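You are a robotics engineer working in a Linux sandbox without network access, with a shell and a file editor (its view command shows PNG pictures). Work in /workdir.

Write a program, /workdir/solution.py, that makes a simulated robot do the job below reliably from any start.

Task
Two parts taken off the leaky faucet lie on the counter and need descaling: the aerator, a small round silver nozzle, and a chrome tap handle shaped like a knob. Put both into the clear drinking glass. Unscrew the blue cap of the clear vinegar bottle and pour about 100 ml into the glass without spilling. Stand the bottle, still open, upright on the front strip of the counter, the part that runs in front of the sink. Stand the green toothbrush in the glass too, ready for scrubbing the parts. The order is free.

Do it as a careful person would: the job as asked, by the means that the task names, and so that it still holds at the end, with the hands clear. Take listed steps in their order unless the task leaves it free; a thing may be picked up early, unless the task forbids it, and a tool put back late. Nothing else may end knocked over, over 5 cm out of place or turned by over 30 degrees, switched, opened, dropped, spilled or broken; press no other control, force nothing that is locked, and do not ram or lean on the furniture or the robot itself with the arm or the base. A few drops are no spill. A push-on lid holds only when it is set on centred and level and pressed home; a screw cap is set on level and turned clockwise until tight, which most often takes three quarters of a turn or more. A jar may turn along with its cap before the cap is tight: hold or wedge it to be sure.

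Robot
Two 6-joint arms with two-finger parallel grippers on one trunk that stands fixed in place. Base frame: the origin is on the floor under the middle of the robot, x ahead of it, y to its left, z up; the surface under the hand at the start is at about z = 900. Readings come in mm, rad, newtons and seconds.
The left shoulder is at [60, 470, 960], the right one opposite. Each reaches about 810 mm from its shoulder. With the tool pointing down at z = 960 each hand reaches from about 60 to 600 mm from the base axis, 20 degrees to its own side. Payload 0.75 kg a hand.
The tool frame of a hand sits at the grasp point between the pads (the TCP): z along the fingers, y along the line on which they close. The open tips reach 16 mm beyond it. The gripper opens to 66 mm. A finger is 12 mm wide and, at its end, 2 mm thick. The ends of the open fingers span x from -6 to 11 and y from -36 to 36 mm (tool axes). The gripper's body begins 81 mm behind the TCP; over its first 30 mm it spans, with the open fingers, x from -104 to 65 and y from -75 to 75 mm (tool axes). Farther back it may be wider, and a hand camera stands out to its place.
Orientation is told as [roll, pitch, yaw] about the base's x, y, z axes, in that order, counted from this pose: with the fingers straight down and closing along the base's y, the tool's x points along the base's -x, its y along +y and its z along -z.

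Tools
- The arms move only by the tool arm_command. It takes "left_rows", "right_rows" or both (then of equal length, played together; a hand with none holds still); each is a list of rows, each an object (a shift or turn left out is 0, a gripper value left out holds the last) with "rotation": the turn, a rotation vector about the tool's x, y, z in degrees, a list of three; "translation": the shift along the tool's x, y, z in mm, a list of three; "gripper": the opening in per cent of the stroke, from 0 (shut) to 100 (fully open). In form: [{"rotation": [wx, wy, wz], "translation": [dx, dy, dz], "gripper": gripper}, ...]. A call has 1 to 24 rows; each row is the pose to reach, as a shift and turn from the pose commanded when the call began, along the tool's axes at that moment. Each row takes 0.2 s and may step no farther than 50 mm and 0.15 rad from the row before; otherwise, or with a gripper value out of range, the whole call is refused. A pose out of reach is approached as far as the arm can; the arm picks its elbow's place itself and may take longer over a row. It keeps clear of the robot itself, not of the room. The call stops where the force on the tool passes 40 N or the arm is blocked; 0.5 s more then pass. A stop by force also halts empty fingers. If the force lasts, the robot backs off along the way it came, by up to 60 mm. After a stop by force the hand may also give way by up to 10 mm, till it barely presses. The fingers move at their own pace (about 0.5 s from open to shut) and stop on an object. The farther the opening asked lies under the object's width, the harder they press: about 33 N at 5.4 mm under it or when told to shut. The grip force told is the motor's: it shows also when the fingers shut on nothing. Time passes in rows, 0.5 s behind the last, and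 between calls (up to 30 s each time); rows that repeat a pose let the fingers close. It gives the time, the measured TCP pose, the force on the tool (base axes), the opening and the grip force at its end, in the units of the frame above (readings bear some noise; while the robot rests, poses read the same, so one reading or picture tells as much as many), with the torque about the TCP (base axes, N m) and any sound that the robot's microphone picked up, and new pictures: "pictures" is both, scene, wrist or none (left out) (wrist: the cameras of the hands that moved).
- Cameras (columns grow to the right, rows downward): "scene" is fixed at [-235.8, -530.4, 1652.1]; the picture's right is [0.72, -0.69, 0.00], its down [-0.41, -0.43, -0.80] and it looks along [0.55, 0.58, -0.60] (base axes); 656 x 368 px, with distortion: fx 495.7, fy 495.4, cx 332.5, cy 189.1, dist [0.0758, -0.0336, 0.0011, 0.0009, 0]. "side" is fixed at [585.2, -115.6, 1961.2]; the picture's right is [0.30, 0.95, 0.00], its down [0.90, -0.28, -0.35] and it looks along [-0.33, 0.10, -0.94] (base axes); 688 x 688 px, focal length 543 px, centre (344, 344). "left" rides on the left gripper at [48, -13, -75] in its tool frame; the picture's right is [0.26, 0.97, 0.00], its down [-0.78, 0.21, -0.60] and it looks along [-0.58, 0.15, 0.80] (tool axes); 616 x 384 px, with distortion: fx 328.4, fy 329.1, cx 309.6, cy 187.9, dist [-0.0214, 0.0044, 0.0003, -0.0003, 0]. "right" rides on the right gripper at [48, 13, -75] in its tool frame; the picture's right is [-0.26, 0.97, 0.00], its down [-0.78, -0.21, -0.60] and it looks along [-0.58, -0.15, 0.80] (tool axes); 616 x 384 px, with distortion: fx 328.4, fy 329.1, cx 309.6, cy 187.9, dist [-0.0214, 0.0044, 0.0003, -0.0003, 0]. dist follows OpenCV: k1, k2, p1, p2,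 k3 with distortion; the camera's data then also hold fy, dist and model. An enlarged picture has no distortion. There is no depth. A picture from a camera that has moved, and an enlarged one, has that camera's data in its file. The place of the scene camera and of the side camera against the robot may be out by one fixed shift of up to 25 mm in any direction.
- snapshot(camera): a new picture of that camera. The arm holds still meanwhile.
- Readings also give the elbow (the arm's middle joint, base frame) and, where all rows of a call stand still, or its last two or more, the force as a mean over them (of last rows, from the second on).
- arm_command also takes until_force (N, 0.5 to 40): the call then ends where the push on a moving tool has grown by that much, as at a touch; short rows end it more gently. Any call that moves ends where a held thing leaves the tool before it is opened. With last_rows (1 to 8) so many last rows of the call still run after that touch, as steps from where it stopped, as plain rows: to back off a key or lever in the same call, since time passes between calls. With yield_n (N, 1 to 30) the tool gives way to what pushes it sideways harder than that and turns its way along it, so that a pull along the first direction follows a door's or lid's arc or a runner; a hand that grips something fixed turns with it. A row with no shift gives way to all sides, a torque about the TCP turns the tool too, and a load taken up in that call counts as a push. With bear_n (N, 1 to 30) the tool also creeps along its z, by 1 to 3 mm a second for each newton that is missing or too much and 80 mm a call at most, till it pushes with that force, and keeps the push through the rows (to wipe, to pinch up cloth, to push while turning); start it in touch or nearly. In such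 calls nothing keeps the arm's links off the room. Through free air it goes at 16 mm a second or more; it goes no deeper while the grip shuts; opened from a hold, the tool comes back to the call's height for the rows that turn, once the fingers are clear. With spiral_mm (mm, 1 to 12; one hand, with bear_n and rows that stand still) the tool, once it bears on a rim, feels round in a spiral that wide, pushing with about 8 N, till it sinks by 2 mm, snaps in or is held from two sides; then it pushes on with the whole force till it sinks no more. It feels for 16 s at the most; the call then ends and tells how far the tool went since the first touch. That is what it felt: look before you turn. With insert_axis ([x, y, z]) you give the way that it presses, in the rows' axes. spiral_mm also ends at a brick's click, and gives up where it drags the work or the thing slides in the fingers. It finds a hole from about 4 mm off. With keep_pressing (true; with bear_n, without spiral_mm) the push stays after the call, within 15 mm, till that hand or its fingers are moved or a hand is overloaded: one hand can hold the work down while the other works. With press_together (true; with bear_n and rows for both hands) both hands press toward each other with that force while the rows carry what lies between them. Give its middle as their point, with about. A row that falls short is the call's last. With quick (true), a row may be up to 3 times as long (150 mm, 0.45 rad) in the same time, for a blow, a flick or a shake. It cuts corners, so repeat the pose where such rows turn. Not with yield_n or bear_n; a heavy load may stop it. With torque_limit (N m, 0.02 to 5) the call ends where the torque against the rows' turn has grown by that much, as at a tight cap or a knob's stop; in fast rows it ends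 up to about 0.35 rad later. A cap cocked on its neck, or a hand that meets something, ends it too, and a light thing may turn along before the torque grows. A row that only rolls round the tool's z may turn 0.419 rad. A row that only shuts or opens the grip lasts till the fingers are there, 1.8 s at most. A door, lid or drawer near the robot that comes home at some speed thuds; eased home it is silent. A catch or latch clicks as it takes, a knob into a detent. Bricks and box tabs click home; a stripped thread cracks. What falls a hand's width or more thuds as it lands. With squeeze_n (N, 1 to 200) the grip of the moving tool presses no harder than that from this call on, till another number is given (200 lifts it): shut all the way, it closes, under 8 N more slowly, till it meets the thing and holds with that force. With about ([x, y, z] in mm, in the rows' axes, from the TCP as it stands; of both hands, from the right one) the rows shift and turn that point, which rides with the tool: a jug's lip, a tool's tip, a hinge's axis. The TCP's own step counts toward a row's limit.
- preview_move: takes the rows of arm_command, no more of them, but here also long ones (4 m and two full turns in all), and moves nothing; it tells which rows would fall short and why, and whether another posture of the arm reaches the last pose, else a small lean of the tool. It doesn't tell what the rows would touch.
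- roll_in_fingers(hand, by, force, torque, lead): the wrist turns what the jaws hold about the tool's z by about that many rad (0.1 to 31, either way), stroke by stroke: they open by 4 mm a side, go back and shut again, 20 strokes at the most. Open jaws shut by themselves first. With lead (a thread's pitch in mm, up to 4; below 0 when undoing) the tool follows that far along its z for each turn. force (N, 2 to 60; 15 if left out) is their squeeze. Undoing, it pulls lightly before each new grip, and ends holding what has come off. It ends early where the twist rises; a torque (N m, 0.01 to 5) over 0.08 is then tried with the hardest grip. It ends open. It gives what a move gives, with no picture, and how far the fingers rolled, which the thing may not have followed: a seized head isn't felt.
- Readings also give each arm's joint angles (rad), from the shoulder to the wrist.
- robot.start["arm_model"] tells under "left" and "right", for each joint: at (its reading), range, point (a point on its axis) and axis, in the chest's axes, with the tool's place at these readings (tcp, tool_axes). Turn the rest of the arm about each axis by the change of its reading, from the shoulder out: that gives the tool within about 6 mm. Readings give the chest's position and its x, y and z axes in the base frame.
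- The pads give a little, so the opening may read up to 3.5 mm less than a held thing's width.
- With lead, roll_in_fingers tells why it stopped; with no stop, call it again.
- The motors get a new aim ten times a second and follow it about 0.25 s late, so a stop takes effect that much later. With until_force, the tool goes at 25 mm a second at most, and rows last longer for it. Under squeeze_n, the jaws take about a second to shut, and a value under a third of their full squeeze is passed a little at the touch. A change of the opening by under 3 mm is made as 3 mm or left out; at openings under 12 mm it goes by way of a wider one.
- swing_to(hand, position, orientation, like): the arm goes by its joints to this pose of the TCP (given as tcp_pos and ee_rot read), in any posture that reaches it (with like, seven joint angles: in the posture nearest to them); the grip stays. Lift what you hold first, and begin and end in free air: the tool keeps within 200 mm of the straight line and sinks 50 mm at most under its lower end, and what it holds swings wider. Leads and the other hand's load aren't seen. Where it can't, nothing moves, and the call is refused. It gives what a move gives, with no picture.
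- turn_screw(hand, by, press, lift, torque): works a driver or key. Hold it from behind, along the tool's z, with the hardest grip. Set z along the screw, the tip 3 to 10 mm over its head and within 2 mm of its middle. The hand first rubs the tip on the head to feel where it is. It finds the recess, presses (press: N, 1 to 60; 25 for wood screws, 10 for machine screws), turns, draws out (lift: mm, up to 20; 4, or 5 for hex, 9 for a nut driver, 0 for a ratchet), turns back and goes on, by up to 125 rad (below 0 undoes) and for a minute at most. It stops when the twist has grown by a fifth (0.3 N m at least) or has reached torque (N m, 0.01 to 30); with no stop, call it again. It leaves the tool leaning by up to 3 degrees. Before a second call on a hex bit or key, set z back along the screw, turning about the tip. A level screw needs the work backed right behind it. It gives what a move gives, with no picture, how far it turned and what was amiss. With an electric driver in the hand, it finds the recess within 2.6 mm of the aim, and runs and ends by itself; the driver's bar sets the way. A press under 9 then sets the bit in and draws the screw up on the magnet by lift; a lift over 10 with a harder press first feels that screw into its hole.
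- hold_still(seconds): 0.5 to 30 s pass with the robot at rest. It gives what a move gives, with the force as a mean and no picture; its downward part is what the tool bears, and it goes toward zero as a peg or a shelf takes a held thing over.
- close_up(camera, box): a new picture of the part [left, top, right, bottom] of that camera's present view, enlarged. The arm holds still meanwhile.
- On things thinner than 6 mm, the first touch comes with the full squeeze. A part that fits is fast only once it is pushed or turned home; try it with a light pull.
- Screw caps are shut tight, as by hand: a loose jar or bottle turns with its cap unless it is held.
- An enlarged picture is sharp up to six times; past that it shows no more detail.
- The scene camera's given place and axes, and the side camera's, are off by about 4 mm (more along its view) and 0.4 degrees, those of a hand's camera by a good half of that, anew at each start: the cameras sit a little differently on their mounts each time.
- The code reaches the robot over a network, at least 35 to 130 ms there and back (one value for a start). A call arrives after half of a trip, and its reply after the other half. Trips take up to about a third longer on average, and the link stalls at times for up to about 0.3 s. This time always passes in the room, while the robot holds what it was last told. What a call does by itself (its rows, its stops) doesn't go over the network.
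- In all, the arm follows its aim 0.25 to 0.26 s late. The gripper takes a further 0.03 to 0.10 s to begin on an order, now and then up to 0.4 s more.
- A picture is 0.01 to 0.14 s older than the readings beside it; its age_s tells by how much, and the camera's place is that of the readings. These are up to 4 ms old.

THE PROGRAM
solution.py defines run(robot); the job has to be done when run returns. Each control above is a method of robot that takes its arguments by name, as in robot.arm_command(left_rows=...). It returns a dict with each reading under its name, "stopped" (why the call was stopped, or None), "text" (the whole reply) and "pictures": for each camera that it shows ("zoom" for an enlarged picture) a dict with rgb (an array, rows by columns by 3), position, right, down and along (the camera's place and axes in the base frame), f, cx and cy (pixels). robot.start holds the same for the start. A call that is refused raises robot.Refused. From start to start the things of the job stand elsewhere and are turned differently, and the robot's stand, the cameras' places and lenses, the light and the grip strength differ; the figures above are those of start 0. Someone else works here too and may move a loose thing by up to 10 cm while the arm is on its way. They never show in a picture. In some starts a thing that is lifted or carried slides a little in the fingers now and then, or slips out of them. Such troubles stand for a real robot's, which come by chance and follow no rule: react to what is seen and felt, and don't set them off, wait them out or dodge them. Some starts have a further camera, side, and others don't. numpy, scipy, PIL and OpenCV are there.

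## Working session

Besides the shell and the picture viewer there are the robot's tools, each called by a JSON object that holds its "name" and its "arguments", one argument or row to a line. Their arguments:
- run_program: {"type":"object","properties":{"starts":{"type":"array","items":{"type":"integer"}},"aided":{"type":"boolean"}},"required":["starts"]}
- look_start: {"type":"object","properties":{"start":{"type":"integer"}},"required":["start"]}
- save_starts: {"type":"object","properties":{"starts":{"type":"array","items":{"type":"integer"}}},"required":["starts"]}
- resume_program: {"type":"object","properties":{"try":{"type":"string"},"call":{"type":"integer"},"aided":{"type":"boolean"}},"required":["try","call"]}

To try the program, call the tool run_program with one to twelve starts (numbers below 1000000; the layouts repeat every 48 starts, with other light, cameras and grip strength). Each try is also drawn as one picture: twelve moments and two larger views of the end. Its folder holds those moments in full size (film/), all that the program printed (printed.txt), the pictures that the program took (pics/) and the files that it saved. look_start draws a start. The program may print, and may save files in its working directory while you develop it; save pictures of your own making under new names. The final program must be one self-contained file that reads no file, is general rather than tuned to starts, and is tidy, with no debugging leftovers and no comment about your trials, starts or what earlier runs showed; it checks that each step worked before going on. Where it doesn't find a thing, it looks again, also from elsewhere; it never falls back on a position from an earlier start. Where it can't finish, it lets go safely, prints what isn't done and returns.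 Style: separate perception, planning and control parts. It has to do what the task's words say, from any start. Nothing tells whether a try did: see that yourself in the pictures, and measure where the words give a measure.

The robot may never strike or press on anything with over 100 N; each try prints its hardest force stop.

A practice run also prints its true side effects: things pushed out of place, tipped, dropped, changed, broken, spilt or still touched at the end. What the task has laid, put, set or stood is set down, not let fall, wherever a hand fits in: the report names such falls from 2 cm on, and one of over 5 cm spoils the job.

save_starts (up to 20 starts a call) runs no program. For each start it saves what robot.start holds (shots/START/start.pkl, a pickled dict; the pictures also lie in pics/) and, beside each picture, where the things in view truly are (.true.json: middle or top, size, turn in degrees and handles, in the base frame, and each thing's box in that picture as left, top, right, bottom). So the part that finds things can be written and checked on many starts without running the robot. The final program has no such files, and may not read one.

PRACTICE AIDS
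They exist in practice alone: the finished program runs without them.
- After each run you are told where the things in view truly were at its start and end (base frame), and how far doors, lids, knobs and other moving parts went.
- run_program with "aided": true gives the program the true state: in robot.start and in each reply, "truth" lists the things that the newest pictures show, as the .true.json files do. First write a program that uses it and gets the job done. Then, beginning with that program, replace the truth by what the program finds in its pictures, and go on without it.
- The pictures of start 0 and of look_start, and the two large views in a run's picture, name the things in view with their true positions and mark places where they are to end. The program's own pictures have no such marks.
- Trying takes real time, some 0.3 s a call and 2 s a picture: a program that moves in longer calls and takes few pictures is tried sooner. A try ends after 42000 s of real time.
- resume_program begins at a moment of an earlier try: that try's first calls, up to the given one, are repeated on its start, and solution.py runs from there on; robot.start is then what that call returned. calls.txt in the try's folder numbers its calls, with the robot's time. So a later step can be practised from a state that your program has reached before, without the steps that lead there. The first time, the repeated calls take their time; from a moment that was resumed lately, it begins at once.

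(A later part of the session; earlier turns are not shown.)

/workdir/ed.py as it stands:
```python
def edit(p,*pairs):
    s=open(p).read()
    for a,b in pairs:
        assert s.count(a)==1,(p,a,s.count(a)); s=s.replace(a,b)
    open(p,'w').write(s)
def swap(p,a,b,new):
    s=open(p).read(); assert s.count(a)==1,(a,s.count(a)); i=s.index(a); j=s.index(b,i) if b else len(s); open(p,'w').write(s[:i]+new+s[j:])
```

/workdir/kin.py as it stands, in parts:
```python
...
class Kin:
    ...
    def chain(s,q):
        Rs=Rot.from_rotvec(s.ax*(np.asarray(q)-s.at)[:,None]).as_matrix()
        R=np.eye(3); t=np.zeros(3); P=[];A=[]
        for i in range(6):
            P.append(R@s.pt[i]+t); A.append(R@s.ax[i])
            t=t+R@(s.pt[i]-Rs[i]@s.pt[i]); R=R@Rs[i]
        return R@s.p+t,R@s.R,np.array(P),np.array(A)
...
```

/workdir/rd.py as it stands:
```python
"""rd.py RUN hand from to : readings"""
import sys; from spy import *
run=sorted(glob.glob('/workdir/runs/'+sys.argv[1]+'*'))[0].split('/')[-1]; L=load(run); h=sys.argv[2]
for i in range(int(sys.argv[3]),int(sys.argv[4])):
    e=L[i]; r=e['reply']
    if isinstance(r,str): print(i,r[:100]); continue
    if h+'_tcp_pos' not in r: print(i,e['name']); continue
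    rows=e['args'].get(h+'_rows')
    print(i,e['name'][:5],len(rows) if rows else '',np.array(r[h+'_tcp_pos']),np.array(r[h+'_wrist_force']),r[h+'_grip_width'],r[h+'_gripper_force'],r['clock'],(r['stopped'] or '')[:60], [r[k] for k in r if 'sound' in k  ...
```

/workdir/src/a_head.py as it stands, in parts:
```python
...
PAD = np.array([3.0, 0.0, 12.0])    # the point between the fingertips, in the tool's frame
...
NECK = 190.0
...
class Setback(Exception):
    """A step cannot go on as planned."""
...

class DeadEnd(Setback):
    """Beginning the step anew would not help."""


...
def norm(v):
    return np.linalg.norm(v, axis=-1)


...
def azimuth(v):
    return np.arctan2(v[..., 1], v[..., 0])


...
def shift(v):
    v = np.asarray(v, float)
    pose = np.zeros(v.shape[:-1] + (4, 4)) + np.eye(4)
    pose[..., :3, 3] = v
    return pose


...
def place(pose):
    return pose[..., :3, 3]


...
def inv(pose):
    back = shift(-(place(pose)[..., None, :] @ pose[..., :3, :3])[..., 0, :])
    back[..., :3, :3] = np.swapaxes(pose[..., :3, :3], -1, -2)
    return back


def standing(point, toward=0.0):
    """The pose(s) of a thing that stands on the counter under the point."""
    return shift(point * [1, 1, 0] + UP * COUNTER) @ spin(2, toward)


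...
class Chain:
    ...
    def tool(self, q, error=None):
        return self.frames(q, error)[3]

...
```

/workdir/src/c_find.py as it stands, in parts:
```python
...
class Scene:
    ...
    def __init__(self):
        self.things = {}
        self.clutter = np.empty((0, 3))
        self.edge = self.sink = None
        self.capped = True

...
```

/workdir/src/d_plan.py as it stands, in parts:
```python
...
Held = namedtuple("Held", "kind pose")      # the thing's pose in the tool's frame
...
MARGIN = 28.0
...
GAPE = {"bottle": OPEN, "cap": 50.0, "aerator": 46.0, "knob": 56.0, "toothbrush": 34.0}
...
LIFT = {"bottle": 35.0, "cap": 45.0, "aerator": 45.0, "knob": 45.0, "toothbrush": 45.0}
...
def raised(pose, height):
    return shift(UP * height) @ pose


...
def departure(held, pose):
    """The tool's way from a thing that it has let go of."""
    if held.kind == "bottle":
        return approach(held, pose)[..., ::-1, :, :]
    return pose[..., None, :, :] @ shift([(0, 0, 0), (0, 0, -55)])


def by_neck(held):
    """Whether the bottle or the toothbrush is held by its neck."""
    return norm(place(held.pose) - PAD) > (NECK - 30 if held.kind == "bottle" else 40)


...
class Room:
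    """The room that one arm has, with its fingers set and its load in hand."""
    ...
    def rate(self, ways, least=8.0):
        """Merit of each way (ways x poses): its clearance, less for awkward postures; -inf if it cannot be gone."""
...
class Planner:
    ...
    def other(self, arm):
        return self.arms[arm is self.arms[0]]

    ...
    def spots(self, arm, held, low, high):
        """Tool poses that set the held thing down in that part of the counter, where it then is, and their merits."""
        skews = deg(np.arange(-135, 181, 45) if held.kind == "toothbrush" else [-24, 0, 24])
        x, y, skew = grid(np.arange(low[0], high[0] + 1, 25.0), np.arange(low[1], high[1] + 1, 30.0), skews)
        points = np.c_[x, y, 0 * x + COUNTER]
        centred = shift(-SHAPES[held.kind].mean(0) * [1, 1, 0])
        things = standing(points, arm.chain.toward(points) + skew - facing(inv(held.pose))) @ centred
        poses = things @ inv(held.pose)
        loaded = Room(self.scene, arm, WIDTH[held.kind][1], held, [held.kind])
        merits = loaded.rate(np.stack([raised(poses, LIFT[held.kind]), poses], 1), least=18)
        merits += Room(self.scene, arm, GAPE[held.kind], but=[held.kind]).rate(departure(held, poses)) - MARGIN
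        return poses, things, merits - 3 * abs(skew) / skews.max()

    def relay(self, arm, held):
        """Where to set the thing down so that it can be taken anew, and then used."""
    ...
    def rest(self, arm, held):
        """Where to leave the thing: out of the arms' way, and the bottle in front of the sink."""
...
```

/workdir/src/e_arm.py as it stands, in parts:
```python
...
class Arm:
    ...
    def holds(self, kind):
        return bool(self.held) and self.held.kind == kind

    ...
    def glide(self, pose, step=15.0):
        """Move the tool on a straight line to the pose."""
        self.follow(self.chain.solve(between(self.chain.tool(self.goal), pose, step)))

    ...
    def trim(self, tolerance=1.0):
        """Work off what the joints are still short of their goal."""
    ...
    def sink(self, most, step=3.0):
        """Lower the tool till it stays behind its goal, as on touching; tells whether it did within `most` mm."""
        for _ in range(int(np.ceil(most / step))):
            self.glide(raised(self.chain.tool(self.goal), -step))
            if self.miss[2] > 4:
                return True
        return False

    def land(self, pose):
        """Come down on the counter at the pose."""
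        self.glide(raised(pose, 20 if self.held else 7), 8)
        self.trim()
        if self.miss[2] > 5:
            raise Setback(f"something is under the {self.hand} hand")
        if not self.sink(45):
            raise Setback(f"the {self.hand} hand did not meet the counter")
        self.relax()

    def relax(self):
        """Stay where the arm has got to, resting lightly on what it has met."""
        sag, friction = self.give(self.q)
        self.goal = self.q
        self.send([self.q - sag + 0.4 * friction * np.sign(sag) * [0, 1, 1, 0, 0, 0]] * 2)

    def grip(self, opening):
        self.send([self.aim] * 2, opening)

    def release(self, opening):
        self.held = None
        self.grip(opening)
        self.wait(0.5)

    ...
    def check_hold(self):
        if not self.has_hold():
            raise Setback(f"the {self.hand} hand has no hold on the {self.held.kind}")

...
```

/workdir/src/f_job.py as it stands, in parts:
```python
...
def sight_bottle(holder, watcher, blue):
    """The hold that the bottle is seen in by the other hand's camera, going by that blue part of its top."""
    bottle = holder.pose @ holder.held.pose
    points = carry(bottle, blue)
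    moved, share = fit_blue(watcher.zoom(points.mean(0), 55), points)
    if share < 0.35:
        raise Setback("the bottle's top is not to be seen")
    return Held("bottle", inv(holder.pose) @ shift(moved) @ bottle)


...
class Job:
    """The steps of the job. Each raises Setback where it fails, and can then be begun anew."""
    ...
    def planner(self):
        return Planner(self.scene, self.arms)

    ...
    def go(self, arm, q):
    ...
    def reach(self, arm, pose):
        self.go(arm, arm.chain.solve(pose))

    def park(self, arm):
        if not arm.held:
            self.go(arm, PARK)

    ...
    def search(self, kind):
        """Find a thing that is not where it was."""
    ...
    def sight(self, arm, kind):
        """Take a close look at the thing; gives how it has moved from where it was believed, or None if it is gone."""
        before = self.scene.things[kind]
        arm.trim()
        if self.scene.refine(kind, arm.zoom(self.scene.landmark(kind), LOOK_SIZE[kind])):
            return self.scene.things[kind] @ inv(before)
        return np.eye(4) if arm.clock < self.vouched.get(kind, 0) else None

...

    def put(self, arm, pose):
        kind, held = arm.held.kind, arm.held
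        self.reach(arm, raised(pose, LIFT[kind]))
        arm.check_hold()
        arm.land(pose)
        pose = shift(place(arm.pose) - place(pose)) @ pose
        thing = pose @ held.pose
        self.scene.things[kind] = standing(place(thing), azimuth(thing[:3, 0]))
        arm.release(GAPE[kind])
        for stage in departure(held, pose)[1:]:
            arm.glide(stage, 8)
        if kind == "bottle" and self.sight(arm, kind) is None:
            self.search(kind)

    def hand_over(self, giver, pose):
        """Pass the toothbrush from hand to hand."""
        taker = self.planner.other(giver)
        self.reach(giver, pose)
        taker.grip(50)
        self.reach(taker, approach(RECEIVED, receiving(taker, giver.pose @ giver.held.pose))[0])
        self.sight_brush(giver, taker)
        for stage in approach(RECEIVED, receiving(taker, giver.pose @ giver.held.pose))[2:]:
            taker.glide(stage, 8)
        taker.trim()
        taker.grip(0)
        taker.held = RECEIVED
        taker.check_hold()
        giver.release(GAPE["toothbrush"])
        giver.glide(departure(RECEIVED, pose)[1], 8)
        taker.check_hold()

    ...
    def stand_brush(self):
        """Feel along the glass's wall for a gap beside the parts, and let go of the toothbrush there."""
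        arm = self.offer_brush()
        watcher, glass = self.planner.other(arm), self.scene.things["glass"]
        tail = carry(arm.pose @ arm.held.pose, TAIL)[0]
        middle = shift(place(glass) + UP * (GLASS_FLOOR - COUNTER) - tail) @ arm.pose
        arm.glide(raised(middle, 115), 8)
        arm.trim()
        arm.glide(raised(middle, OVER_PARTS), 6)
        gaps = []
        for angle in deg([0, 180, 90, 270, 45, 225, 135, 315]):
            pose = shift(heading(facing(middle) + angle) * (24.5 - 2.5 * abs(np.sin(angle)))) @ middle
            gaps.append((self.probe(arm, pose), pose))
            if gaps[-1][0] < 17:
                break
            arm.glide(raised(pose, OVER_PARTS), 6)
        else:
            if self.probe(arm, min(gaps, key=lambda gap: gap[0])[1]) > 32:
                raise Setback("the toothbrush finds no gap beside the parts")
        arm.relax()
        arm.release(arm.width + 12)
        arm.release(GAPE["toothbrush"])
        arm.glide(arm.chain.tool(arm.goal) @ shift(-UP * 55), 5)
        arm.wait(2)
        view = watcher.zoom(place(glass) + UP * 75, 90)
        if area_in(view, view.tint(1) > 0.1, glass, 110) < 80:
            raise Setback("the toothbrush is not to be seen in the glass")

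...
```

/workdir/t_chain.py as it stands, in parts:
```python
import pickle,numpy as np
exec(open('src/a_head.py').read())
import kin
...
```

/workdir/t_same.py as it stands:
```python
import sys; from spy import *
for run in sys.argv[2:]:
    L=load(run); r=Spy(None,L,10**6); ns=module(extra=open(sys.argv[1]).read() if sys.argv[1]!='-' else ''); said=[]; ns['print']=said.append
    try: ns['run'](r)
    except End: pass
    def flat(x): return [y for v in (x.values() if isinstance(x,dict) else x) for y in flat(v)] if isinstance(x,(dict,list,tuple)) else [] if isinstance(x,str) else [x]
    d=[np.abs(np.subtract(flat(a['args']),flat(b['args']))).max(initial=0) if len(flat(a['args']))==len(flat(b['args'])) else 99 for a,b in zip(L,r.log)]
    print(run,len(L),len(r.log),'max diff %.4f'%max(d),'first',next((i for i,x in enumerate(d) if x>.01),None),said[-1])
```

View /workdir/v/a.png

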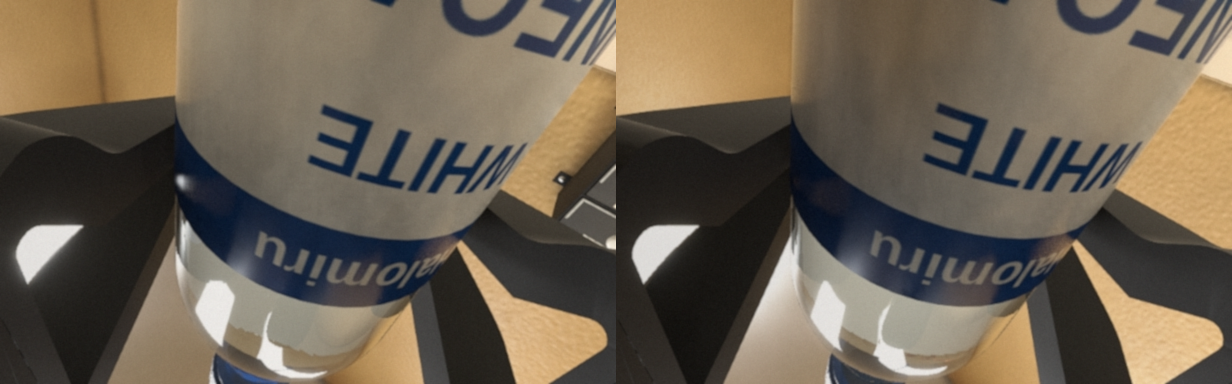

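View /workdir/runs/039_start503/film.png

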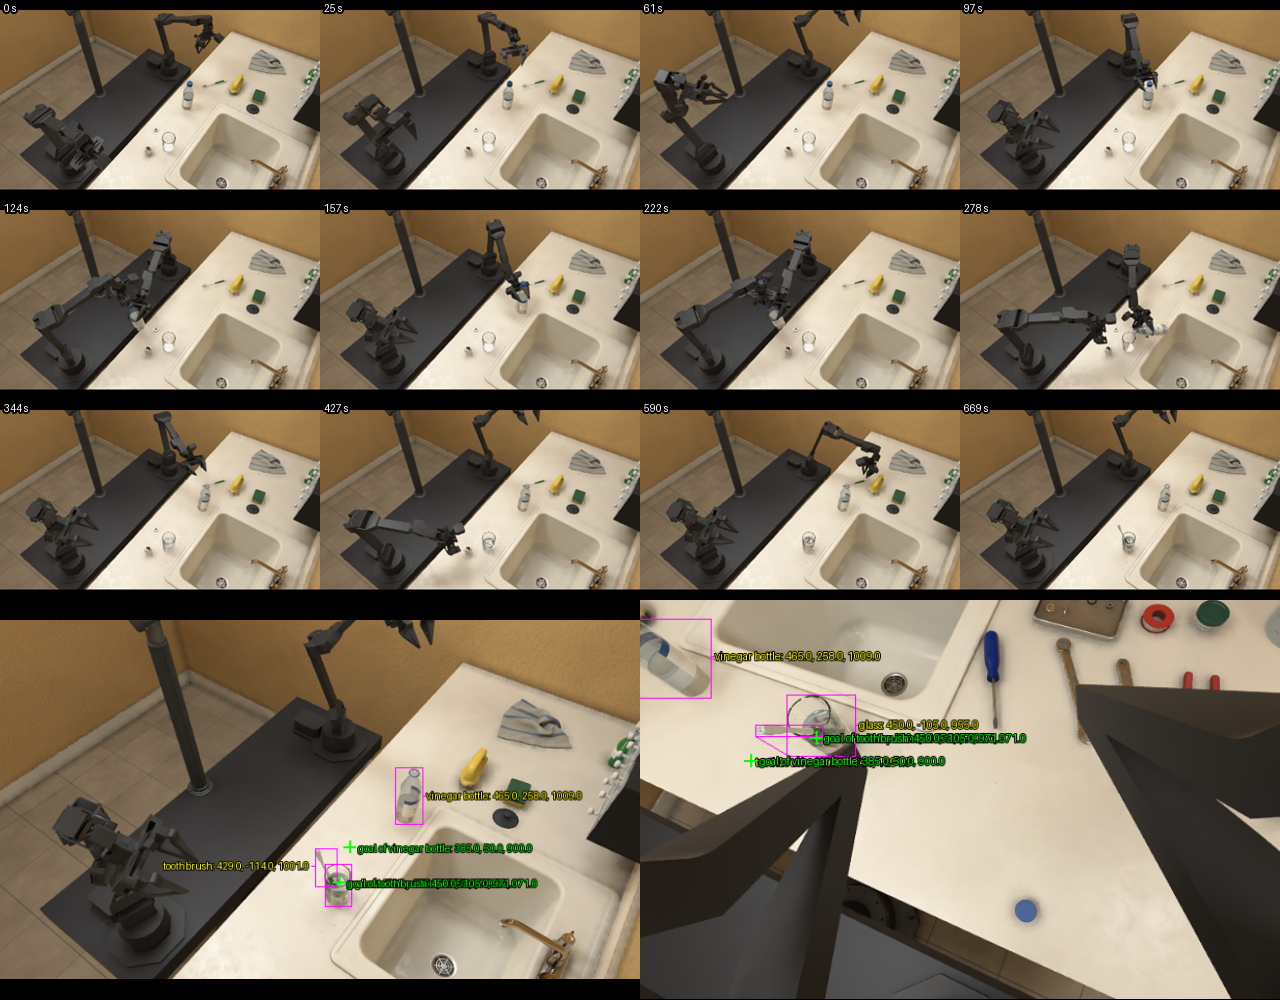

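```bash
cd /workdir && export OMP_NUM_THREADS=1 OPENBLAS_NUM_THREADS=1 && python - <<'E'
from ed import *
edit('src/a_head.py',('''class DeadEnd(Setback):''','''class Blocked(Setback):
    """A hand has met something well above where the counter was to be."""


class DeadEnd(Setback):'''))
edit('src/e_arm.py',('''            raise Setback(f"something is under the {self.hand} hand")
        if not self.sink(45):''','''            raise Blocked(f"the {self.hand} hand has met something too early")
        if not self.sink(90 if self.held else 45):'''))
edit('src/c_find.py',('''        self.clutter = np.empty((0, 3))
''','''        self.clutter = np.empty((0, 3))
        self.shunned = []   # places where a thing could not be set down
'''))
edit('src/d_plan.py',('''    """Whether the bottle or the toothbrush is held by its neck."""
    return norm(place(held.pose) - PAD) > (NECK - 30 if held.kind == "bottle" else 40)''',
'''    """Whether the bottle or the toothbrush is held where it narrows toward its neck, or beyond."""
    return norm(place(held.pose) - PAD) > (140 if held.kind == "bottle" else 40)'''),
('''        merits += Room(self.scene, arm, GAPE[held.kind], but=[held.kind]).rate(departure(held, poses)) - MARGIN
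        return poses''','''        merits += Room(self.scene, arm, GAPE[held.kind], but=[held.kind]).rate(departure(held, poses)) - MARGIN
        for spot in self.scene.shunned:
            merits[norm(points - spot) < 70] -= 60
        return poses'''))
edit('src/f_job.py',('''    if share < 0.35:
        raise Setback("the bottle's top is not to be seen")
    return Held("bottle", inv(holder.pose) @ shift(moved) @ bottle)
''','''    if share < 0.35:    # out of sight, it has most likely slid far down
        moved = -30 * bottle[:3, 2]
    seen = Held("bottle", inv(holder.pose) @ shift(moved) @ bottle)
    if by_neck(seen):
        holder.held = seen
        raise Setback("the bottle does not sit in the hand as it was taken")
    return seen
'''))
swap('src/f_job.py','    def put(self, arm, pose):','    def hand_over(','''    def put(self, arm, pose):
        """Set the held thing down; an early touch means that the place is taken or that the thing has slid down."""
        kind, thing = arm.held.kind, pose @ arm.held.pose
        self.reach(arm, raised(pose, LIFT[kind]))
        arm.check_hold()
        try:
            arm.land(pose)
        except Blocked:
            self.scene.shunned.append(place(standing(place(thing))))
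            arm.held = Held(kind, inv(raised(pose, place(arm.pose - pose)[2])) @ thing)
            raise
        self.let_go(arm, shift(place(arm.pose - pose)) @ pose)
        if kind == "bottle" and self.sight(arm, kind) is None:
            self.search(kind)

    def let_go(self, arm, pose):
        """Open the hand, which is at that pose with its load on the counter, and draw it back."""
        held, thing = arm.held, pose @ arm.held.pose
        self.scene.things[held.kind] = standing(place(thing), azimuth(thing[:3, 0]))
        arm.release(GAPE[held.kind])
        for stage in departure(held, pose)[1:]:
            arm.glide(stage, 8)

''')
edit('src/f_job.py',('''            arm.relax()
            arm.release(GAPE[kind])
''','''            arm.relax()
            self.let_go(arm, arm.pose)
'''))
E
cat > x_slide.py <<'E'

_slid=[]
def _slide(job,arm,by,here=False):
    _slid.append(1); held=arm.held; job.park(job.planner.other(arm))
    if here: pose=raised(arm.chain.tool(arm.goal),-35)
    else:
        pose=job.planner.rest(arm,held).pose; job.reach(arm,raised(pose,35))
    arm.land(pose); w=arm.width; arm.held=None; arm.grip(66); arm.glide(raised(pose,by),6); arm.trim(); arm.grip(0); arm.held=held
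    arm.glide(raised(pose,38),6); print('made to slide %d: width %.1f > %.1f'%(by,w,arm.width))
_take=Job.take; _pour=Job.pour; _mode=[]
def _take2(self,kind):
    _take(self,kind)
    arm=next((a for a in self.arms if a.holds('bottle')),None)
    if not _mode: _mode.append(MODES.get(round(self.scene.things['glass'][1,3]/8),int(abs(self.scene.things['glass'][0,3])/3)%3))
    if kind=='bottle' and arm is not None and not _slid and _mode[0]==0: _slide(self,arm,30,True)
def _pour2(self):
    arm=next((a for a in self.arms if a.holds('bottle')),None)
    if arm and not _slid and _mode[0]==1: _slide(self,arm,30)
    _pour(self)
    if arm and not _slid and _mode[0]==2: _slide(self,arm,32)
MODES={}
Job.take=_take2; Job.pour=_pour2
E
cat > mk.sh <<'E'
#!/bin/bash
# mk.sh MODE : stub with a forced slide of the bottle (0 after taking, 1 before the pour, 2 after it)
sed "s/_mode=\[\]/_mode=[$1]/" /workdir/x_slide.py > /workdir/x_slide_m.py
sed "s/devrun.go(robot)/devrun.go(robot,extra='x_slide_m.py')/" /workdir/stub.py > /workdir/solution.py
E
chmod +x mk.sh; ./mk.sh 0; cat solution.py; python t_same.py - 040_start402 2>&1 | tail -5
```

```text
import sys; sys.path.insert(0,'/workdir')
import devrun
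def run(robot): devrun.go(robot,extra='x_slide_m.py')
040_start402 609 609 max diff 0.0000 first None Not done: putting the tap handle into the glass.
```

{"name": "run_program", "arguments": {
  "starts": [402,200]
}}

```text
start 402: the program ran to its end; ended at 673 s after 522 calls; force stops 0; side effects: none; picture: runs/044_start402/film.png
truly, at the start (base frame, mm): aerator middle [628.0, -374.0, 905.0], turned -122.0 degrees; glass middle [644.0, -103.0, 955.0], turned -109.0 degrees; cold tap handle middle [501.0, -132.0, 924.0], turned -15.0 degrees; vinegar bottle middle [540.0, 54.0, 1009.0], turned -141.0 degrees; counter front strip top [535.0, -150.0, 900.0], turned -90.0 degrees; toothbrush middle [490.0, 301.0, 908.0], turned 63.0 degrees
truly, at the end (base frame, mm): aerator middle [647.0, -99.0, 921.0], turned -126.0 degrees; glass middle [644.0, -104.0, 955.0], turned -109.0 degrees; cold tap handle middle [637.0, -98.0, 948.0], turned 46.0 degrees; vinegar bottle middle [534.0, -293.0, 1009.0], turned 180.0 degrees; counter front strip top [535.0, -150.0, 900.0], turned -90.0 degrees; toothbrush middle [655.0, -95.0, 1010.0], turned 176.0 degrees
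truly, parts that move: top left unit drawer slides from 0 (shut) to 495 (open) mm: 0 at the start, 0 to 0 on the way, 0 at the end; second left unit drawer slides from 0 (shut) to 495 (open) mm: 0 at the start, 0 to 0 on the way, 0 at the end; spout outlet turns from 0 (shut) to 0 (open) degrees: 0 at the start, 0 to 0 on the way, 0 at the end; swing spout turns from -60 (shut) to 60 (open) degrees: 17 at the start, 17 to 17 on the way, 17 at the end
made to slide 30: width 53.0 > 53.2 | the left hand has met something too early. | The glass holds about 92 ml. | 4 | The job is done.

start 200: the program ran to its end; ended at 585 s after 466 calls; force stops 0; side effects: none; picture: runs/044_start200/film.png
truly, at the start (base frame, mm): aerator middle [310.0, -10.0, 905.0], turned 180.0 degrees; glass middle [468.0, -98.0, 955.0], turned 147.0 degrees; cold tap handle middle [309.0, -173.0, 924.0], turned -139.0 degrees; vinegar bottle middle [428.0, 212.0, 1009.0], turned -62.0 degrees; counter front strip top [385.0, 100.0, 900.0], turned -90.0 degrees; toothbrush middle [337.0, 382.0, 908.0], turned -39.0 degrees; vinegar bottle cap middle [428.0, 212.0, 1113.0], turned -62.0 degrees
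truly, at the end (base frame, mm): aerator middle [475.0, -93.0, 921.0], turned 159.0 degrees; glass middle [468.0, -98.0, 955.0], turned 146.0 degrees; cold tap handle middle [472.0, -96.0, 940.0], turned -129.0 degrees; vinegar bottle middle [455.0, 217.0, 1009.0], turned -57.0 degrees; counter front strip top [385.0, 100.0, 900.0], turned -90.0 degrees; toothbrush middle [454.0, -117.0, 1006.0], turned -170.0 degrees
truly, parts that move: spout outlet turns from 0 (shut) to 0 (open) degrees: 0 at the start, 0 to 0 on the way, 0 at the end; swing spout turns from -60 (shut) to 60 (open) degrees: 17 at the start, 17 to 17 on the way, 17 at the end; left sink cupboard door turns from 0 (shut) to 100 (open) degrees: 0 at the start, 0 to 0 on the way, 0 at the end
made to slide 30: width 53.6 > 53.6 | the bottle does not sit in the hand as it was taken. | The glass holds about 99 ml. | 4 | The job is done.
```

```bash
cd /workdir && ./lg 044_start402 uncap "leave cap" | cut -c1-110; ./mk.sh 1
```

```text
#58 uncap
 #58 leave bottle
 #58 take bottle
   #65 fit_blue -> ([0.84, -1.2, 1.64] 0.7)
  #65 refine bottle -> True P[540, 53, 900]
   #70 fit_blue -> ([-0.32, 0.36, 1.9] 0.744)
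  #70 refine bottle -> True P[540, 53, 900]
  PRINT made to slide 30: width 53.0 > 53.2
 #97 put L P[471, -11, 1020]
 !! put Blocked the left hand has met something too early
!! uncap Blocked the left hand has met something too early
PRINT Setback: the left hand has met something too early.
#102 recover
#106 uncap
 #106 leave bottle
  #106 put L P[588, 84, 1048]
    #129 fit_blue -> ([-1.06, -0.4, 2.18] 0.711)
   #129 refine bottle -> True P[577, 91, 900]
 #129 take bottle
   #136 fit_blue -> ([-0.05, 0.1, 1.96] 0.689)
  #136 refine bottle -> True P[576, 92, 900]
   #138 fit_blue -> ([-0.09, 0.03, 2.48] 0.722)
  #138 refine bottle -> True P[576, 92, 900]
 #143 put L P[446, 80, 1020]
   #166 fit_blue -> ([-0.66, -1.11, 1.81] 0.7)
  #166 refine bottle -> True P[436, 88, 900]
 #166 take bottle
   #175 fit_blue -> ([-0.3, 3.68, 2.19] 0.711)
  #175 refine bottle -> True P[435, 92, 900]
   #180 fit_blue -> ([0.09, -0.21, 2.41] 0.722)
  #180 refine bottle -> True P[435, 92, 900]
 #194 fit_blue -> ([-1.81, -3.82, 0.96] 1)
 #198 fit_blue -> ([-0.42, -0.84, 0.36] 1)
 #208 comes_off R L -> True
#209 leave cap
```

{"name": "run_program", "arguments": {
  "starts": [301,604]
}}

```text
start 301: the program ran to its end; ended at 2715 s after 2138 calls; force stops 0; side effects: vinegar tipped; vinegar was dropped, not set down; picture: runs/045_start301/film.png
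truly, at the start (base frame, mm): aerator middle [541.0, -292.0, 905.0], turned -136.0 degrees; glass middle [553.0, -15.0, 955.0], turned 170.0 degrees; cold tap handle middle [508.0, -223.0, 924.0], turned 54.0 degrees; vinegar bottle middle [514.0, 110.0, 1009.0], turned -121.0 degrees; counter front strip top [485.0, -100.0, 900.0], turned -90.0 degrees; toothbrush middle [536.0, 295.0, 908.0], turned 93.0 degrees; scrubbing brush middle [660.0, 455.0, 942.0], turned -87.0 degrees; vinegar bottle cap middle [514.0, 110.0, 1113.0], turned -121.0 degrees
truly, at the end (base frame, mm): aerator middle [565.0, -4.0, 921.0], turned -145.0 degrees; glass middle [553.0, -15.0, 955.0], turned 170.0 degrees; cold tap handle middle [548.0, -16.0, 947.0], turned 50.0 degrees; vinegar bottle middle [400.0, -16.0, 33.0], turned 0.0 degrees; counter front strip top [485.0, -100.0, 900.0], turned -90.0 degrees; toothbrush middle [563.0, -38.0, 1014.0], turned -96.0 degrees
truly, parts that move: swing spout turns from -60 (shut) to 60 (open) degrees: 17 at the start, 17 to 17 on the way, 17 at the end; right sink cupboard door turns from 0 (shut) to 100 (open) degrees: 0 at the start, 0 to 0 on the way, 0 at the end; aerators drawer slides from 0 (shut) to 115 (open) mm: 0 at the start, 0 to 0 on the way, 0 at the end; top left unit drawer slides from 0 (shut) to 495 (open) mm: 0 at the start, 0 to 0 on the way, 0 at the end; second left unit drawer slides from 0 (shut) to 495 (open) mm: 0 at the start, 0 to 0 on the way, 0 at the end
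the bottle does not sit in the hand as it was taken. | the right hand has no hold on the bottle. | the right hand has no hold on the bottle. | the right hand has no hold on the bottle. | 15 | Not done: unscrewing the cap; pouring the vinegar; standing the toothbrush in the glass.

start 604: the program ran to its end; ended at 723 s after 578 calls; force stops 0; side effects: none; picture: runs/045_start604/film.png
truly, at the start (base frame, mm): aerator middle [535.0, -253.0, 905.0], turned -124.0 degrees; glass middle [405.0, 2.0, 955.0], turned -110.0 degrees; cold tap handle middle [398.0, -137.0, 924.0], turned 116.0 degrees; vinegar bottle middle [427.0, 100.0, 1009.0], turned -81.0 degrees; counter front strip top [435.0, -50.0, 900.0], turned -90.0 degrees; toothbrush middle [529.0, 180.0, 908.0], turned 75.0 degrees; scrubbing brush middle [610.0, 437.0, 942.0], turned -87.0 degrees; vinegar bottle cap middle [427.0, 100.0, 1113.0], turned -81.0 degrees
truly, at the end (base frame, mm): aerator middle [414.0, 15.0, 921.0], turned -95.0 degrees; glass middle [405.0, 2.0, 955.0], turned -110.0 degrees; cold tap handle middle [405.0, -2.0, 947.0], turned 66.0 degrees; vinegar bottle middle [386.0, 131.0, 1009.0], turned -35.0 degrees; counter front strip top [435.0, -50.0, 900.0], turned -90.0 degrees; toothbrush middle [461.0, 540.0, 905.0], turned -170.0 degrees
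truly, parts that move: right unit drawer slides from 0 (shut) to 495 (open) mm: 0 at the start, 0 to 0 on the way, 0 at the end; spout outlet turns from 0 (shut) to 0 (open) degrees: 0 at the start, 0 to 0 on the way, 0 at the end
made to slide 30: width 54.0 > 53.6 | the bottle does not sit in the hand as it was taken. | The glass holds about 98 ml. | the toothbrush is not to be seen in the hand. | 10 | Not done: standing the toothbrush in the glass.
```

```bash
cd /workdir && ./mk.sh 2
```

```text
(no output)
```

{"name": "run_program", "arguments": {
  "starts": [705,503]
}}

```text
start 705: the program ran to its end; ended at 529 s after 428 calls; force stops 0; side effects: none; picture: runs/046_start705/film.png
truly, at the start (base frame, mm): aerator middle [452.0, -241.0, 905.0], turned -58.0 degrees; glass middle [455.0, -108.0, 955.0], turned 136.0 degrees; cold tap handle middle [559.0, -205.0, 924.0], turned -99.0 degrees; vinegar bottle middle [485.0, 38.0, 1009.0], turned -7.0 degrees; counter front strip top [435.0, -150.0, 900.0], turned -90.0 degrees; toothbrush middle [493.0, 201.0, 908.0], turned 64.0 degrees; scrubbing brush middle [610.0, 419.0, 942.0], turned -87.0 degrees
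truly, at the end (base frame, mm): aerator middle [457.0, -99.0, 921.0], turned -44.0 degrees; glass middle [455.0, -108.0, 955.0], turned 136.0 degrees; cold tap handle middle [456.0, -102.0, 940.0], turned -94.0 degrees; vinegar bottle middle [519.0, 21.0, 1009.0], turned 70.0 degrees; counter front strip top [435.0, -150.0, 900.0], turned -90.0 degrees; toothbrush middle [459.0, -106.0, 1008.0], turned 124.0 degrees
truly, parts that move: right sink cupboard door turns from 0 (shut) to 100 (open) degrees: 0 at the start, 0 to 0 on the way, 0 at the end; spout outlet turns from 0 (shut) to 0 (open) degrees: 0 at the start, 0 to 0 on the way, 0 at the end; swing spout turns from -60 (shut) to 60 (open) degrees: 17 at the start, 17 to 17 on the way, 17 at the end; top left unit drawer slides from 0 (shut) to 495 (open) mm: 0 at the start, 0 to 0 on the way, 0 at the end
The glass holds about 111 ml. | made to slide 32: width 53.6 > 49.9 | the left hand has met something too early. | the left arm stopped: stopped in row 5 (left hand): the held thing lef | 6 | The job is done.

start 503: the program ran to its end; ended at 603 s after 501 calls; force stops 0; side effects: none; picture: runs/046_start503/film.png
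truly, at the start (base frame, mm): aerator middle [323.0, -53.0, 905.0], turned -21.0 degrees; glass middle [451.0, -105.0, 955.0], turned 124.0 degrees; cold tap handle middle [378.0, -195.0, 924.0], turned -111.0 degrees; vinegar bottle middle [377.0, 209.0, 1009.0], turned 83.0 degrees; counter front strip top [385.0, 50.0, 900.0], turned -90.0 degrees; toothbrush middle [426.0, 496.0, 908.0], turned -125.0 degrees; vinegar bottle cap middle [377.0, 209.0, 1113.0], turned 83.0 degrees; scrubbing brush middle [560.0, 542.0, 942.0], turned -87.0 degrees
truly, at the end (base frame, mm): aerator middle [462.0, -93.0, 921.0], turned -46.0 degrees; glass middle [451.0, -105.0, 955.0], turned 124.0 degrees; cold tap handle middle [445.0, -97.0, 946.0], turned 94.0 degrees; vinegar bottle middle [458.0, 142.0, 1009.0], turned 83.0 degrees; counter front strip top [385.0, 50.0, 900.0], turned -90.0 degrees; toothbrush middle [469.0, -89.0, 1003.0], turned 75.0 degrees
truly, parts that move: spout outlet turns from 0 (shut) to 0 (open) degrees: 0 at the start, 0 to 0 on the way, 0 at the end; swing spout turns from -60 (shut) to 60 (open) degrees: 17 at the start, 17 to 17 on the way, 17 at the end
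The glass holds about 102 ml. | made to slide 32: width 53.6 > 54.0 | the left hand has met something too early. | the right arm stopped: stopped (right hand): the held thing left the t | 5 | The job is done.
```

```bash
cd /workdir && ./lg 045_start301 | head -40 | cut -c1-120; echo ------; ./lg 045_start604 stand_brush | head -60 | cut -c1-140
```

```text
#0 survey
 #58 find bottle -> True P[515, 110, 900]
 #58 find glass -> True P[554, -15, 900]
 #58 find toothbrush -> True P[539, 260, 900] yaw 93
 #58 find aerator -> True P[540, -293, 900]
 #58 find knob -> True P[507, -226, 900] yaw 50
#58 uncap
 #58 leave bottle
 #58 take bottle
   #63 fit_blue -> ([0.53, -1.63, 1.87] 0.711)
  #63 refine bottle -> True P[516, 108, 900]
   #68 fit_blue -> ([-0.46, 0.65, 1.6] 0.733)
  #68 refine bottle -> True P[515, 109, 900]
 #85 fit_blue -> ([0.39, 5.86, -26.45] 0.311)
!! uncap Setback the bottle does not sit in the hand as it was taken
PRINT Setback: the bottle does not sit in the hand as it was taken.
#85 recover
#93 uncap
 #93 leave bottle
 #93 take bottle
  #93 search bottle
   #147 find bottle -> False None
   #195 find bottle -> False None
   #243 find bottle -> True P[592, -210, 900]
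   #250 fit_blue -> ([14.3, -2.64, -18.42] 0.1)
  #250 refine bottle -> False P[592, -210, 900]
  #251 search bottle
   #307 find bottle -> False P[592, -210, 900]
   #355 find bottle -> False P[592, -210, 900]
   #403 find bottle -> True P[592, -209, 900]
 #403 take bottle
   #409 fit_blue -> ([15.31, -2.82, -19.57] 0.0889)
  #409 refine bottle -> False P[592, -209, 900]
   #411 fit_blue -> ([11.04, 3.42, -24.53] 0.0889)
  #411 refine bottle -> False P[592, -209, 900]
 !! take Setback the right hand has no hold on the bottle
!! uncap Setback the right hand has no hold on the bottle
PRINT Setback: the right hand has no hold on the bottle.
#417 recover
#427 uncap
------
#371 stand_brush
 #371 offer_brush
   #371 take toothbrush
    #379 refine toothbrush -> True P[518, 145, 900] yaw 75
    #383 refine toothbrush -> False P[518, 145, 900] yaw 75
    #384 search toothbrush
     #438 find toothbrush -> True P[505, 228, 900] yaw 76
   #438 take toothbrush
    #443 refine toothbrush -> True P[505, 227, 900] yaw 76
    #446 refine toothbrush -> True P[505, 227, 900] yaw 76
    #471 refine glass -> True P[406, 4, 900]
   #471 watch L 135 -> True
  #473 fit_brush P[392, 3, 1180] P[59, 0, 40] -> (P[59, 0, 40] -0.0022)
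 !! offer_brush Setback the toothbrush is not to be seen in the hand
!! stand_brush Setback the toothbrush is not to be seen in the hand
PRINT Setback: the toothbrush is not to be seen in the hand.
#473 recover
#477 stand_brush
 #477 offer_brush
    #486 refine glass -> True P[405, 4, 900]
   #486 watch L 135 -> True
  #490 fit_brush P[393, 9, 1179] P[59, 0, 40] -> (P[59, 0, 40] -0.0032)
 !! offer_brush Setback the toothbrush is not to be seen in the hand
!! stand_brush Setback the toothbrush is not to be seen in the hand
PRINT Setback: the toothbrush is not to be seen in the hand.
#490 recover
#494 stand_brush
 #494 offer_brush
    #501 refine glass -> True P[405, 4, 900]
   #501 watch L 135 -> True
  #505 fit_brush P[392, 7, 1182] P[59, 0, 40] -> (P[59, 0, 40] -0.00235)
 !! offer_brush Setback the toothbrush is not to be seen in the hand
!! stand_brush Setback the toothbrush is not to be seen in the hand
PRINT Setback: the toothbrush is not to be seen in the hand.
#505 recover
#509 stand_brush
 #509 offer_brush
    #518 refine glass -> True P[405, 4, 900]
   #518 watch L 135 -> True
  #522 fit_brush P[393, 7, 1180] P[59, 0, 40] -> (P[59, 0, 40] -0.00266)
 !! offer_brush Setback the toothbrush is not to be seen in the hand
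!! stand_brush Setback the toothbrush is not to be seen in the hand
PRINT Setback: the toothbrush is not to be seen in the hand.
#522 recover
#526 stand_brush
 #526 offer_brush
    #533 refine glass -> True P[405, 4, 900]
   #533 watch L 135 -> True
  #537 fit_brush P[393, 7, 1182] P[59, 0, 40] -> (P[59, 0, 40] -0.00291)
 !! offer_brush Setback the toothbrush is not to be seen in the hand
!! stand_brush Setback the toothbrush is not to be seen in the hand
PRINT Setback: the toothbrush is not to be seen in the hand.
#537 recover
#541 stand_brush
 #541 offer_brush
    #547 refine glass -> True P[405, 4, 900]
   #547 watch L 135 -> True
  #551 fit_brush P[393, 7, 1178] P[59, 0, 40] -> (P[59, 0, 40] -0.00178)
 !! offer_brush Setback the toothbrush is not to be seen in the hand
!! stand_brush Setback the toothbrush is not to be seen in the hand
```

View /workdir/runs/045_start301/film.png

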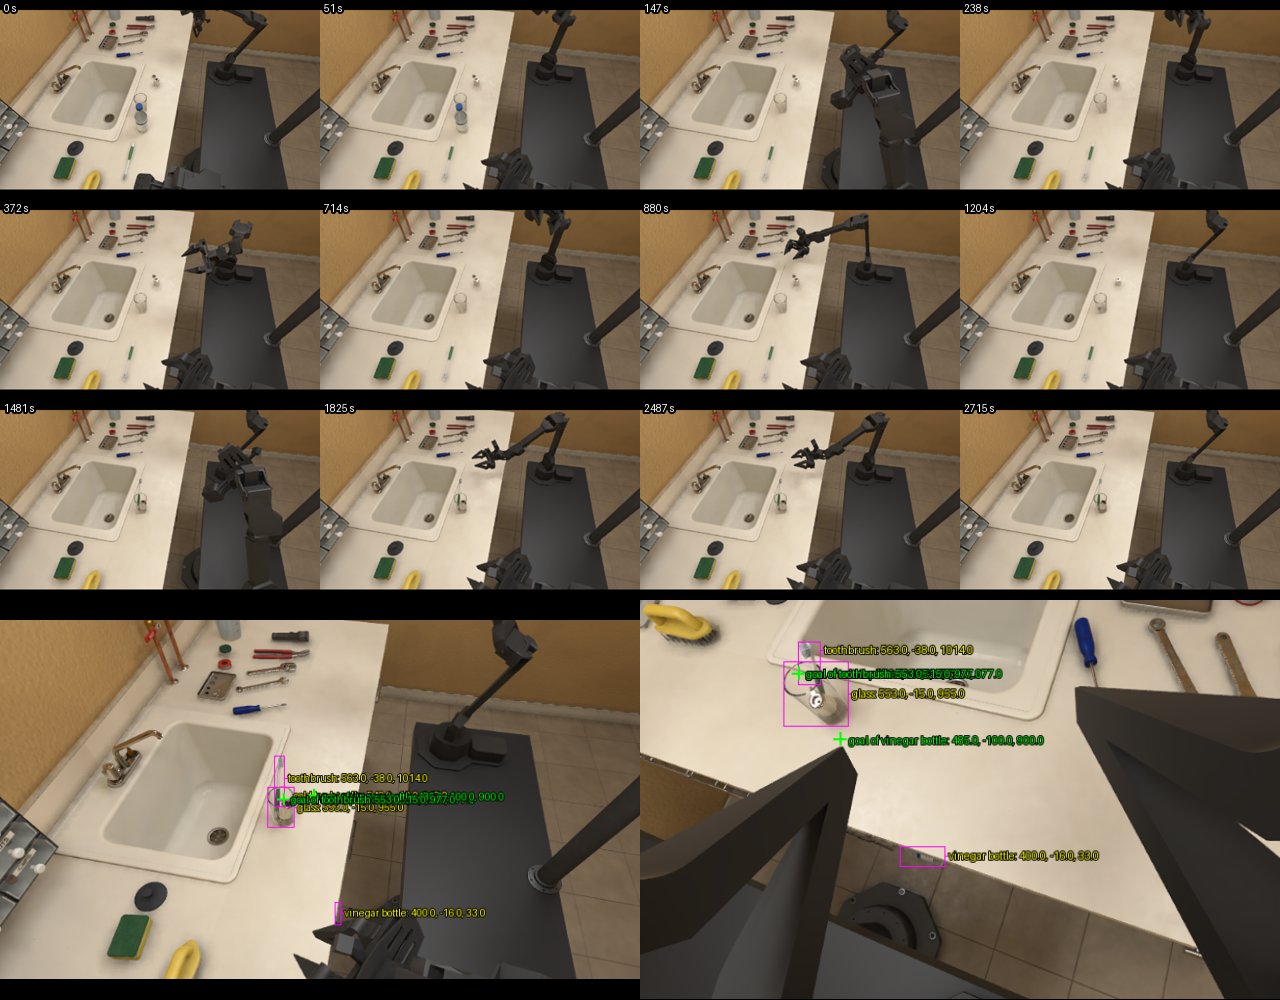

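```bash
cd /workdir && export OMP_NUM_THREADS=1 OPENBLAS_NUM_THREADS=1 && python rd.py 045_start301 left 68 94; echo; python rd.py 045_start604 left 446 474; cat pics.py; python pics.py 045_start301 2 400 85 68 && cp v/a.png v/b.png; python pics.py 045_start604 3 400 443 446 473
```

```text
68 close_up
69 arm_c 5 [ 551.2  131.4 1080.7] [-12.5   9.   -1.1] 66.1 0.0 92.7  
70 arm_c 2 [ 552.9  131.5 1080.9] [-13.    7.2  -1.2] 66.1 0.0 93.6  
71 arm_c 2 [ 552.3  130.8 1080.8] [10.1 -5.2 -5.1] 66.1 0.1 94.6  
72 arm_c 2 [ 551.7  131.1 1083.8] [15.1 -7.9 -2.1] 66.1 0.0 95.6  
73 arm_c 12 [ 553.2  133.6 1012.1] [ 2.8 -1.1  6.2] 66.1 0.0 98.6  
74 arm_c 2 [ 553.1  133.7 1011.6] [-0.5 -0.3  6.7] 53.4 32.1 100.2  
75 arm_c 1 [ 554.4  132.5 1012.9] [ -1.7   0.8 -14.5] 53.4 32.6 101.0  
76 arm_c 4 [ 553.8  133.  1057.2] [-1.5 -0.3 -8.5] 44.7 31.1 102.9  
77 arm_c 20 [ 254.8 -113.7 1098.7] [ -3.4  -2.1 -11.9] 23.8 33.0 107.6  
78 arm_c 5 [ 255.6 -113.2 1031.9] [ 0.3 -3.2  3.4] 23.8 33.2 109.2  
79 arm_c 2 [ 257.2 -111.9 1031.3] [  6.2 -19.6  -6.4] 23.8 32.8 110.2  
80 arm_c 2 [ 257.8 -112.7 1038.9] [ -1.3  -2.6 -14.7] 23.8 32.9 111.1  
81 arm_c 2 [ 257.4 -111.9 1039.1] [  7.2 -18.2  -9.5] 23.8 33.1 112.1  
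82 arm_c  [ 257.4 -111.7 1039. ] [  6.6 -17.6 -10.2] 23.8 32.9 113.3  
83 swing  [ 257.1 -111.2 1039.3] [  5.8 -14.   -9.4] 23.8 32.7 115.9  
84 hold_  [ 257.1 -111.  1039.4] [  5.2 -13.6  -8.9] 23.8 32.6 117.3  
85 close_up
86 hold_  [ 257.1 -110.7 1039.6] [  4.3 -11.5  -9.1] 23.8 32.8 119.0  
87 arm_c 2 [ 257.2 -110.  1048.5] [ 2.9 -6.4 -7.2] 65.5 0.2 120.2  ['thud']
88 hold_  [ 257.2 -110.  1048.9] [ 2.8 -6.8 -6.6] 65.5 0.1 121.2  ['thud']
89 hold_  [ 257.2 -109.9 1049.4] [ 2.7 -5.9 -7.1] 65.5 0.1 122.8  
90 swing  [ 257.3 -109.9 1050.6] [ 2.6 -5.7 -5.4] 65.5 0.0 125.4  
91 hold_  [ 257.3 -109.8 1051. ] [ 2.6 -6.3 -5.4] 65.5 0.1 126.8  
92 swing  [ 341.   450.  1376.1] [ 2.9 -1.  -2.5] 65.5 0.1 129.7  
93 hold_  [ 340.6  450.  1376.9] [ 5.1 -0.1  1. ] 65.5 0.1 131.1  

446 close_up
447 arm_c 7 [521.4 305.2 944.2] [19.2 -4.9  1.2] 34.0 0.1 552.0  
448 arm_c 2 [521.4 307.4 942.6] [ 0.3 -1.6  4.2] 34.0 0.1 553.0  
449 arm_c 2 [521.7 307.5 942.9] [-16.7   3.   -2.4] 34.0 0.1 554.0  
450 arm_c 2 [521.  305.2 942.8] [-11.9   3.5  -0.1] 34.0 0.1 554.9  
451 arm_c 3 [521.2 294.5 921.4] [1.9 0.2 5.3] 34.0 0.0 556.1  
452 arm_c 2 [521.1 295.  920.8] [ 3.  -0.8  5.1] 34.0 0.1 557.1  
453 arm_c 2 [520.3 296.1 920.8] [10.2 -3.1 -2.9] 34.0 0.0 558.0  
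454 arm_c 1 [521.3 294.5 920. ] [ 4.7 -0.6  3.6] 34.0 0.0 558.8  
455 arm_c 1 [521.5 294.6 915.7] [ 2.8 -1.8  6.4] 34.0 0.0 559.6  
456 arm_c 1 [521.7 295.  914. ] [-4.4  0.4  5.5] 34.4 1.0 560.3  
457 arm_c 1 [522.1 295.1 913.9] [ 9.1  0.6 15.5] 34.4 2.0 561.1  
458 arm_c 2 [521.7 295.1 914.1] [-1.9  0.3  1.6] 34.4 0.7 562.1  
459 arm_c 2 [522.  294.7 913.9] [ 9.4 -1.2  5.5] 8.0 33.1 563.2  
460 arm_c 1 [522.  295.  917.5] [-0.4 -0.5 -8.6] 8.0 32.8 564.0  
461 arm_c 6 [521.8 295.  959.8] [ 0.5  0.1 -7.8] 8.0 33.4 565.8  
462 arm_c  [522.4 294.9 960.9] [ 0.1 -0.3 -7.2] 8.0 33.2 567.0  
463 swing  [ 455.7  319.6 1180.5] [ 0.4 -1.1 -8.3] 8.8 33.0 568.5  
464 hold_  [ 455.4  320.1 1181.4] [ 1.  -0.5 -6.9] 8.8 32.6 569.9  
465 swing  [ 388.3  -12.  1159.3] [  5.6 -19.8   4. ] 8.8 33.1 573.2  
466 hold_  [ 388.1  -12.  1159.5] [  5.3 -16.9   2.7] 8.8 33.3 574.5  
467 swing  [ 387.6  -12.1 1159.9] [  4.8 -14.8   2.6] 8.8 33.0 577.9  
468 hold_  [ 387.4  -12.  1160.1] [  4.5 -13.1   1.8] 8.8 33.3 579.3  
469 arm_c  [ 387.3  -12.  1160.3] [  3.9 -12.8   0.6] 8.8 32.8 580.2  
470 arm_c  [ 387.   -12.  1160.7] [  4.2 -12.8   1.2] 8.8 32.8 581.2  
471 close_up
472 arm_c 2 [ 385.8   -3.9 1182.9] [  3.2 -16.1   1.4] 8.8 33.0 582.3  
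473 close_up
"""pics.py RUN cols H call call ... : sheet of the pictures taken at those calls (log numbering)"""
import sys; from spy import *; from sheet import *
run=sorted(glob.glob('/workdir/runs/'+sys.argv[1]+'*'))[0].split('/')[-1]; L=load(run)
have=[i for i,e in enumerate(L) if e['name'] in('snapshot','close_up') and not isinstance(e['reply'],str)]
ns=[]
for a in sys.argv[4:]:
    if ':' in a: lo,hi,*st=a.split(':'); ns+=[i for i in have if int(lo)<=i<=int(hi or 1e9)][::int(st[0]) if st else 1]
    else: ns.append(min(have,key=lambda i:abs(i-int(a))))
sheet([text(list(L[n]['reply']['pictures'].values())[0]['rgb'],n,26,s=.9) for n in ns],int(sys.argv[2]),H=int(sys.argv[3]))
```

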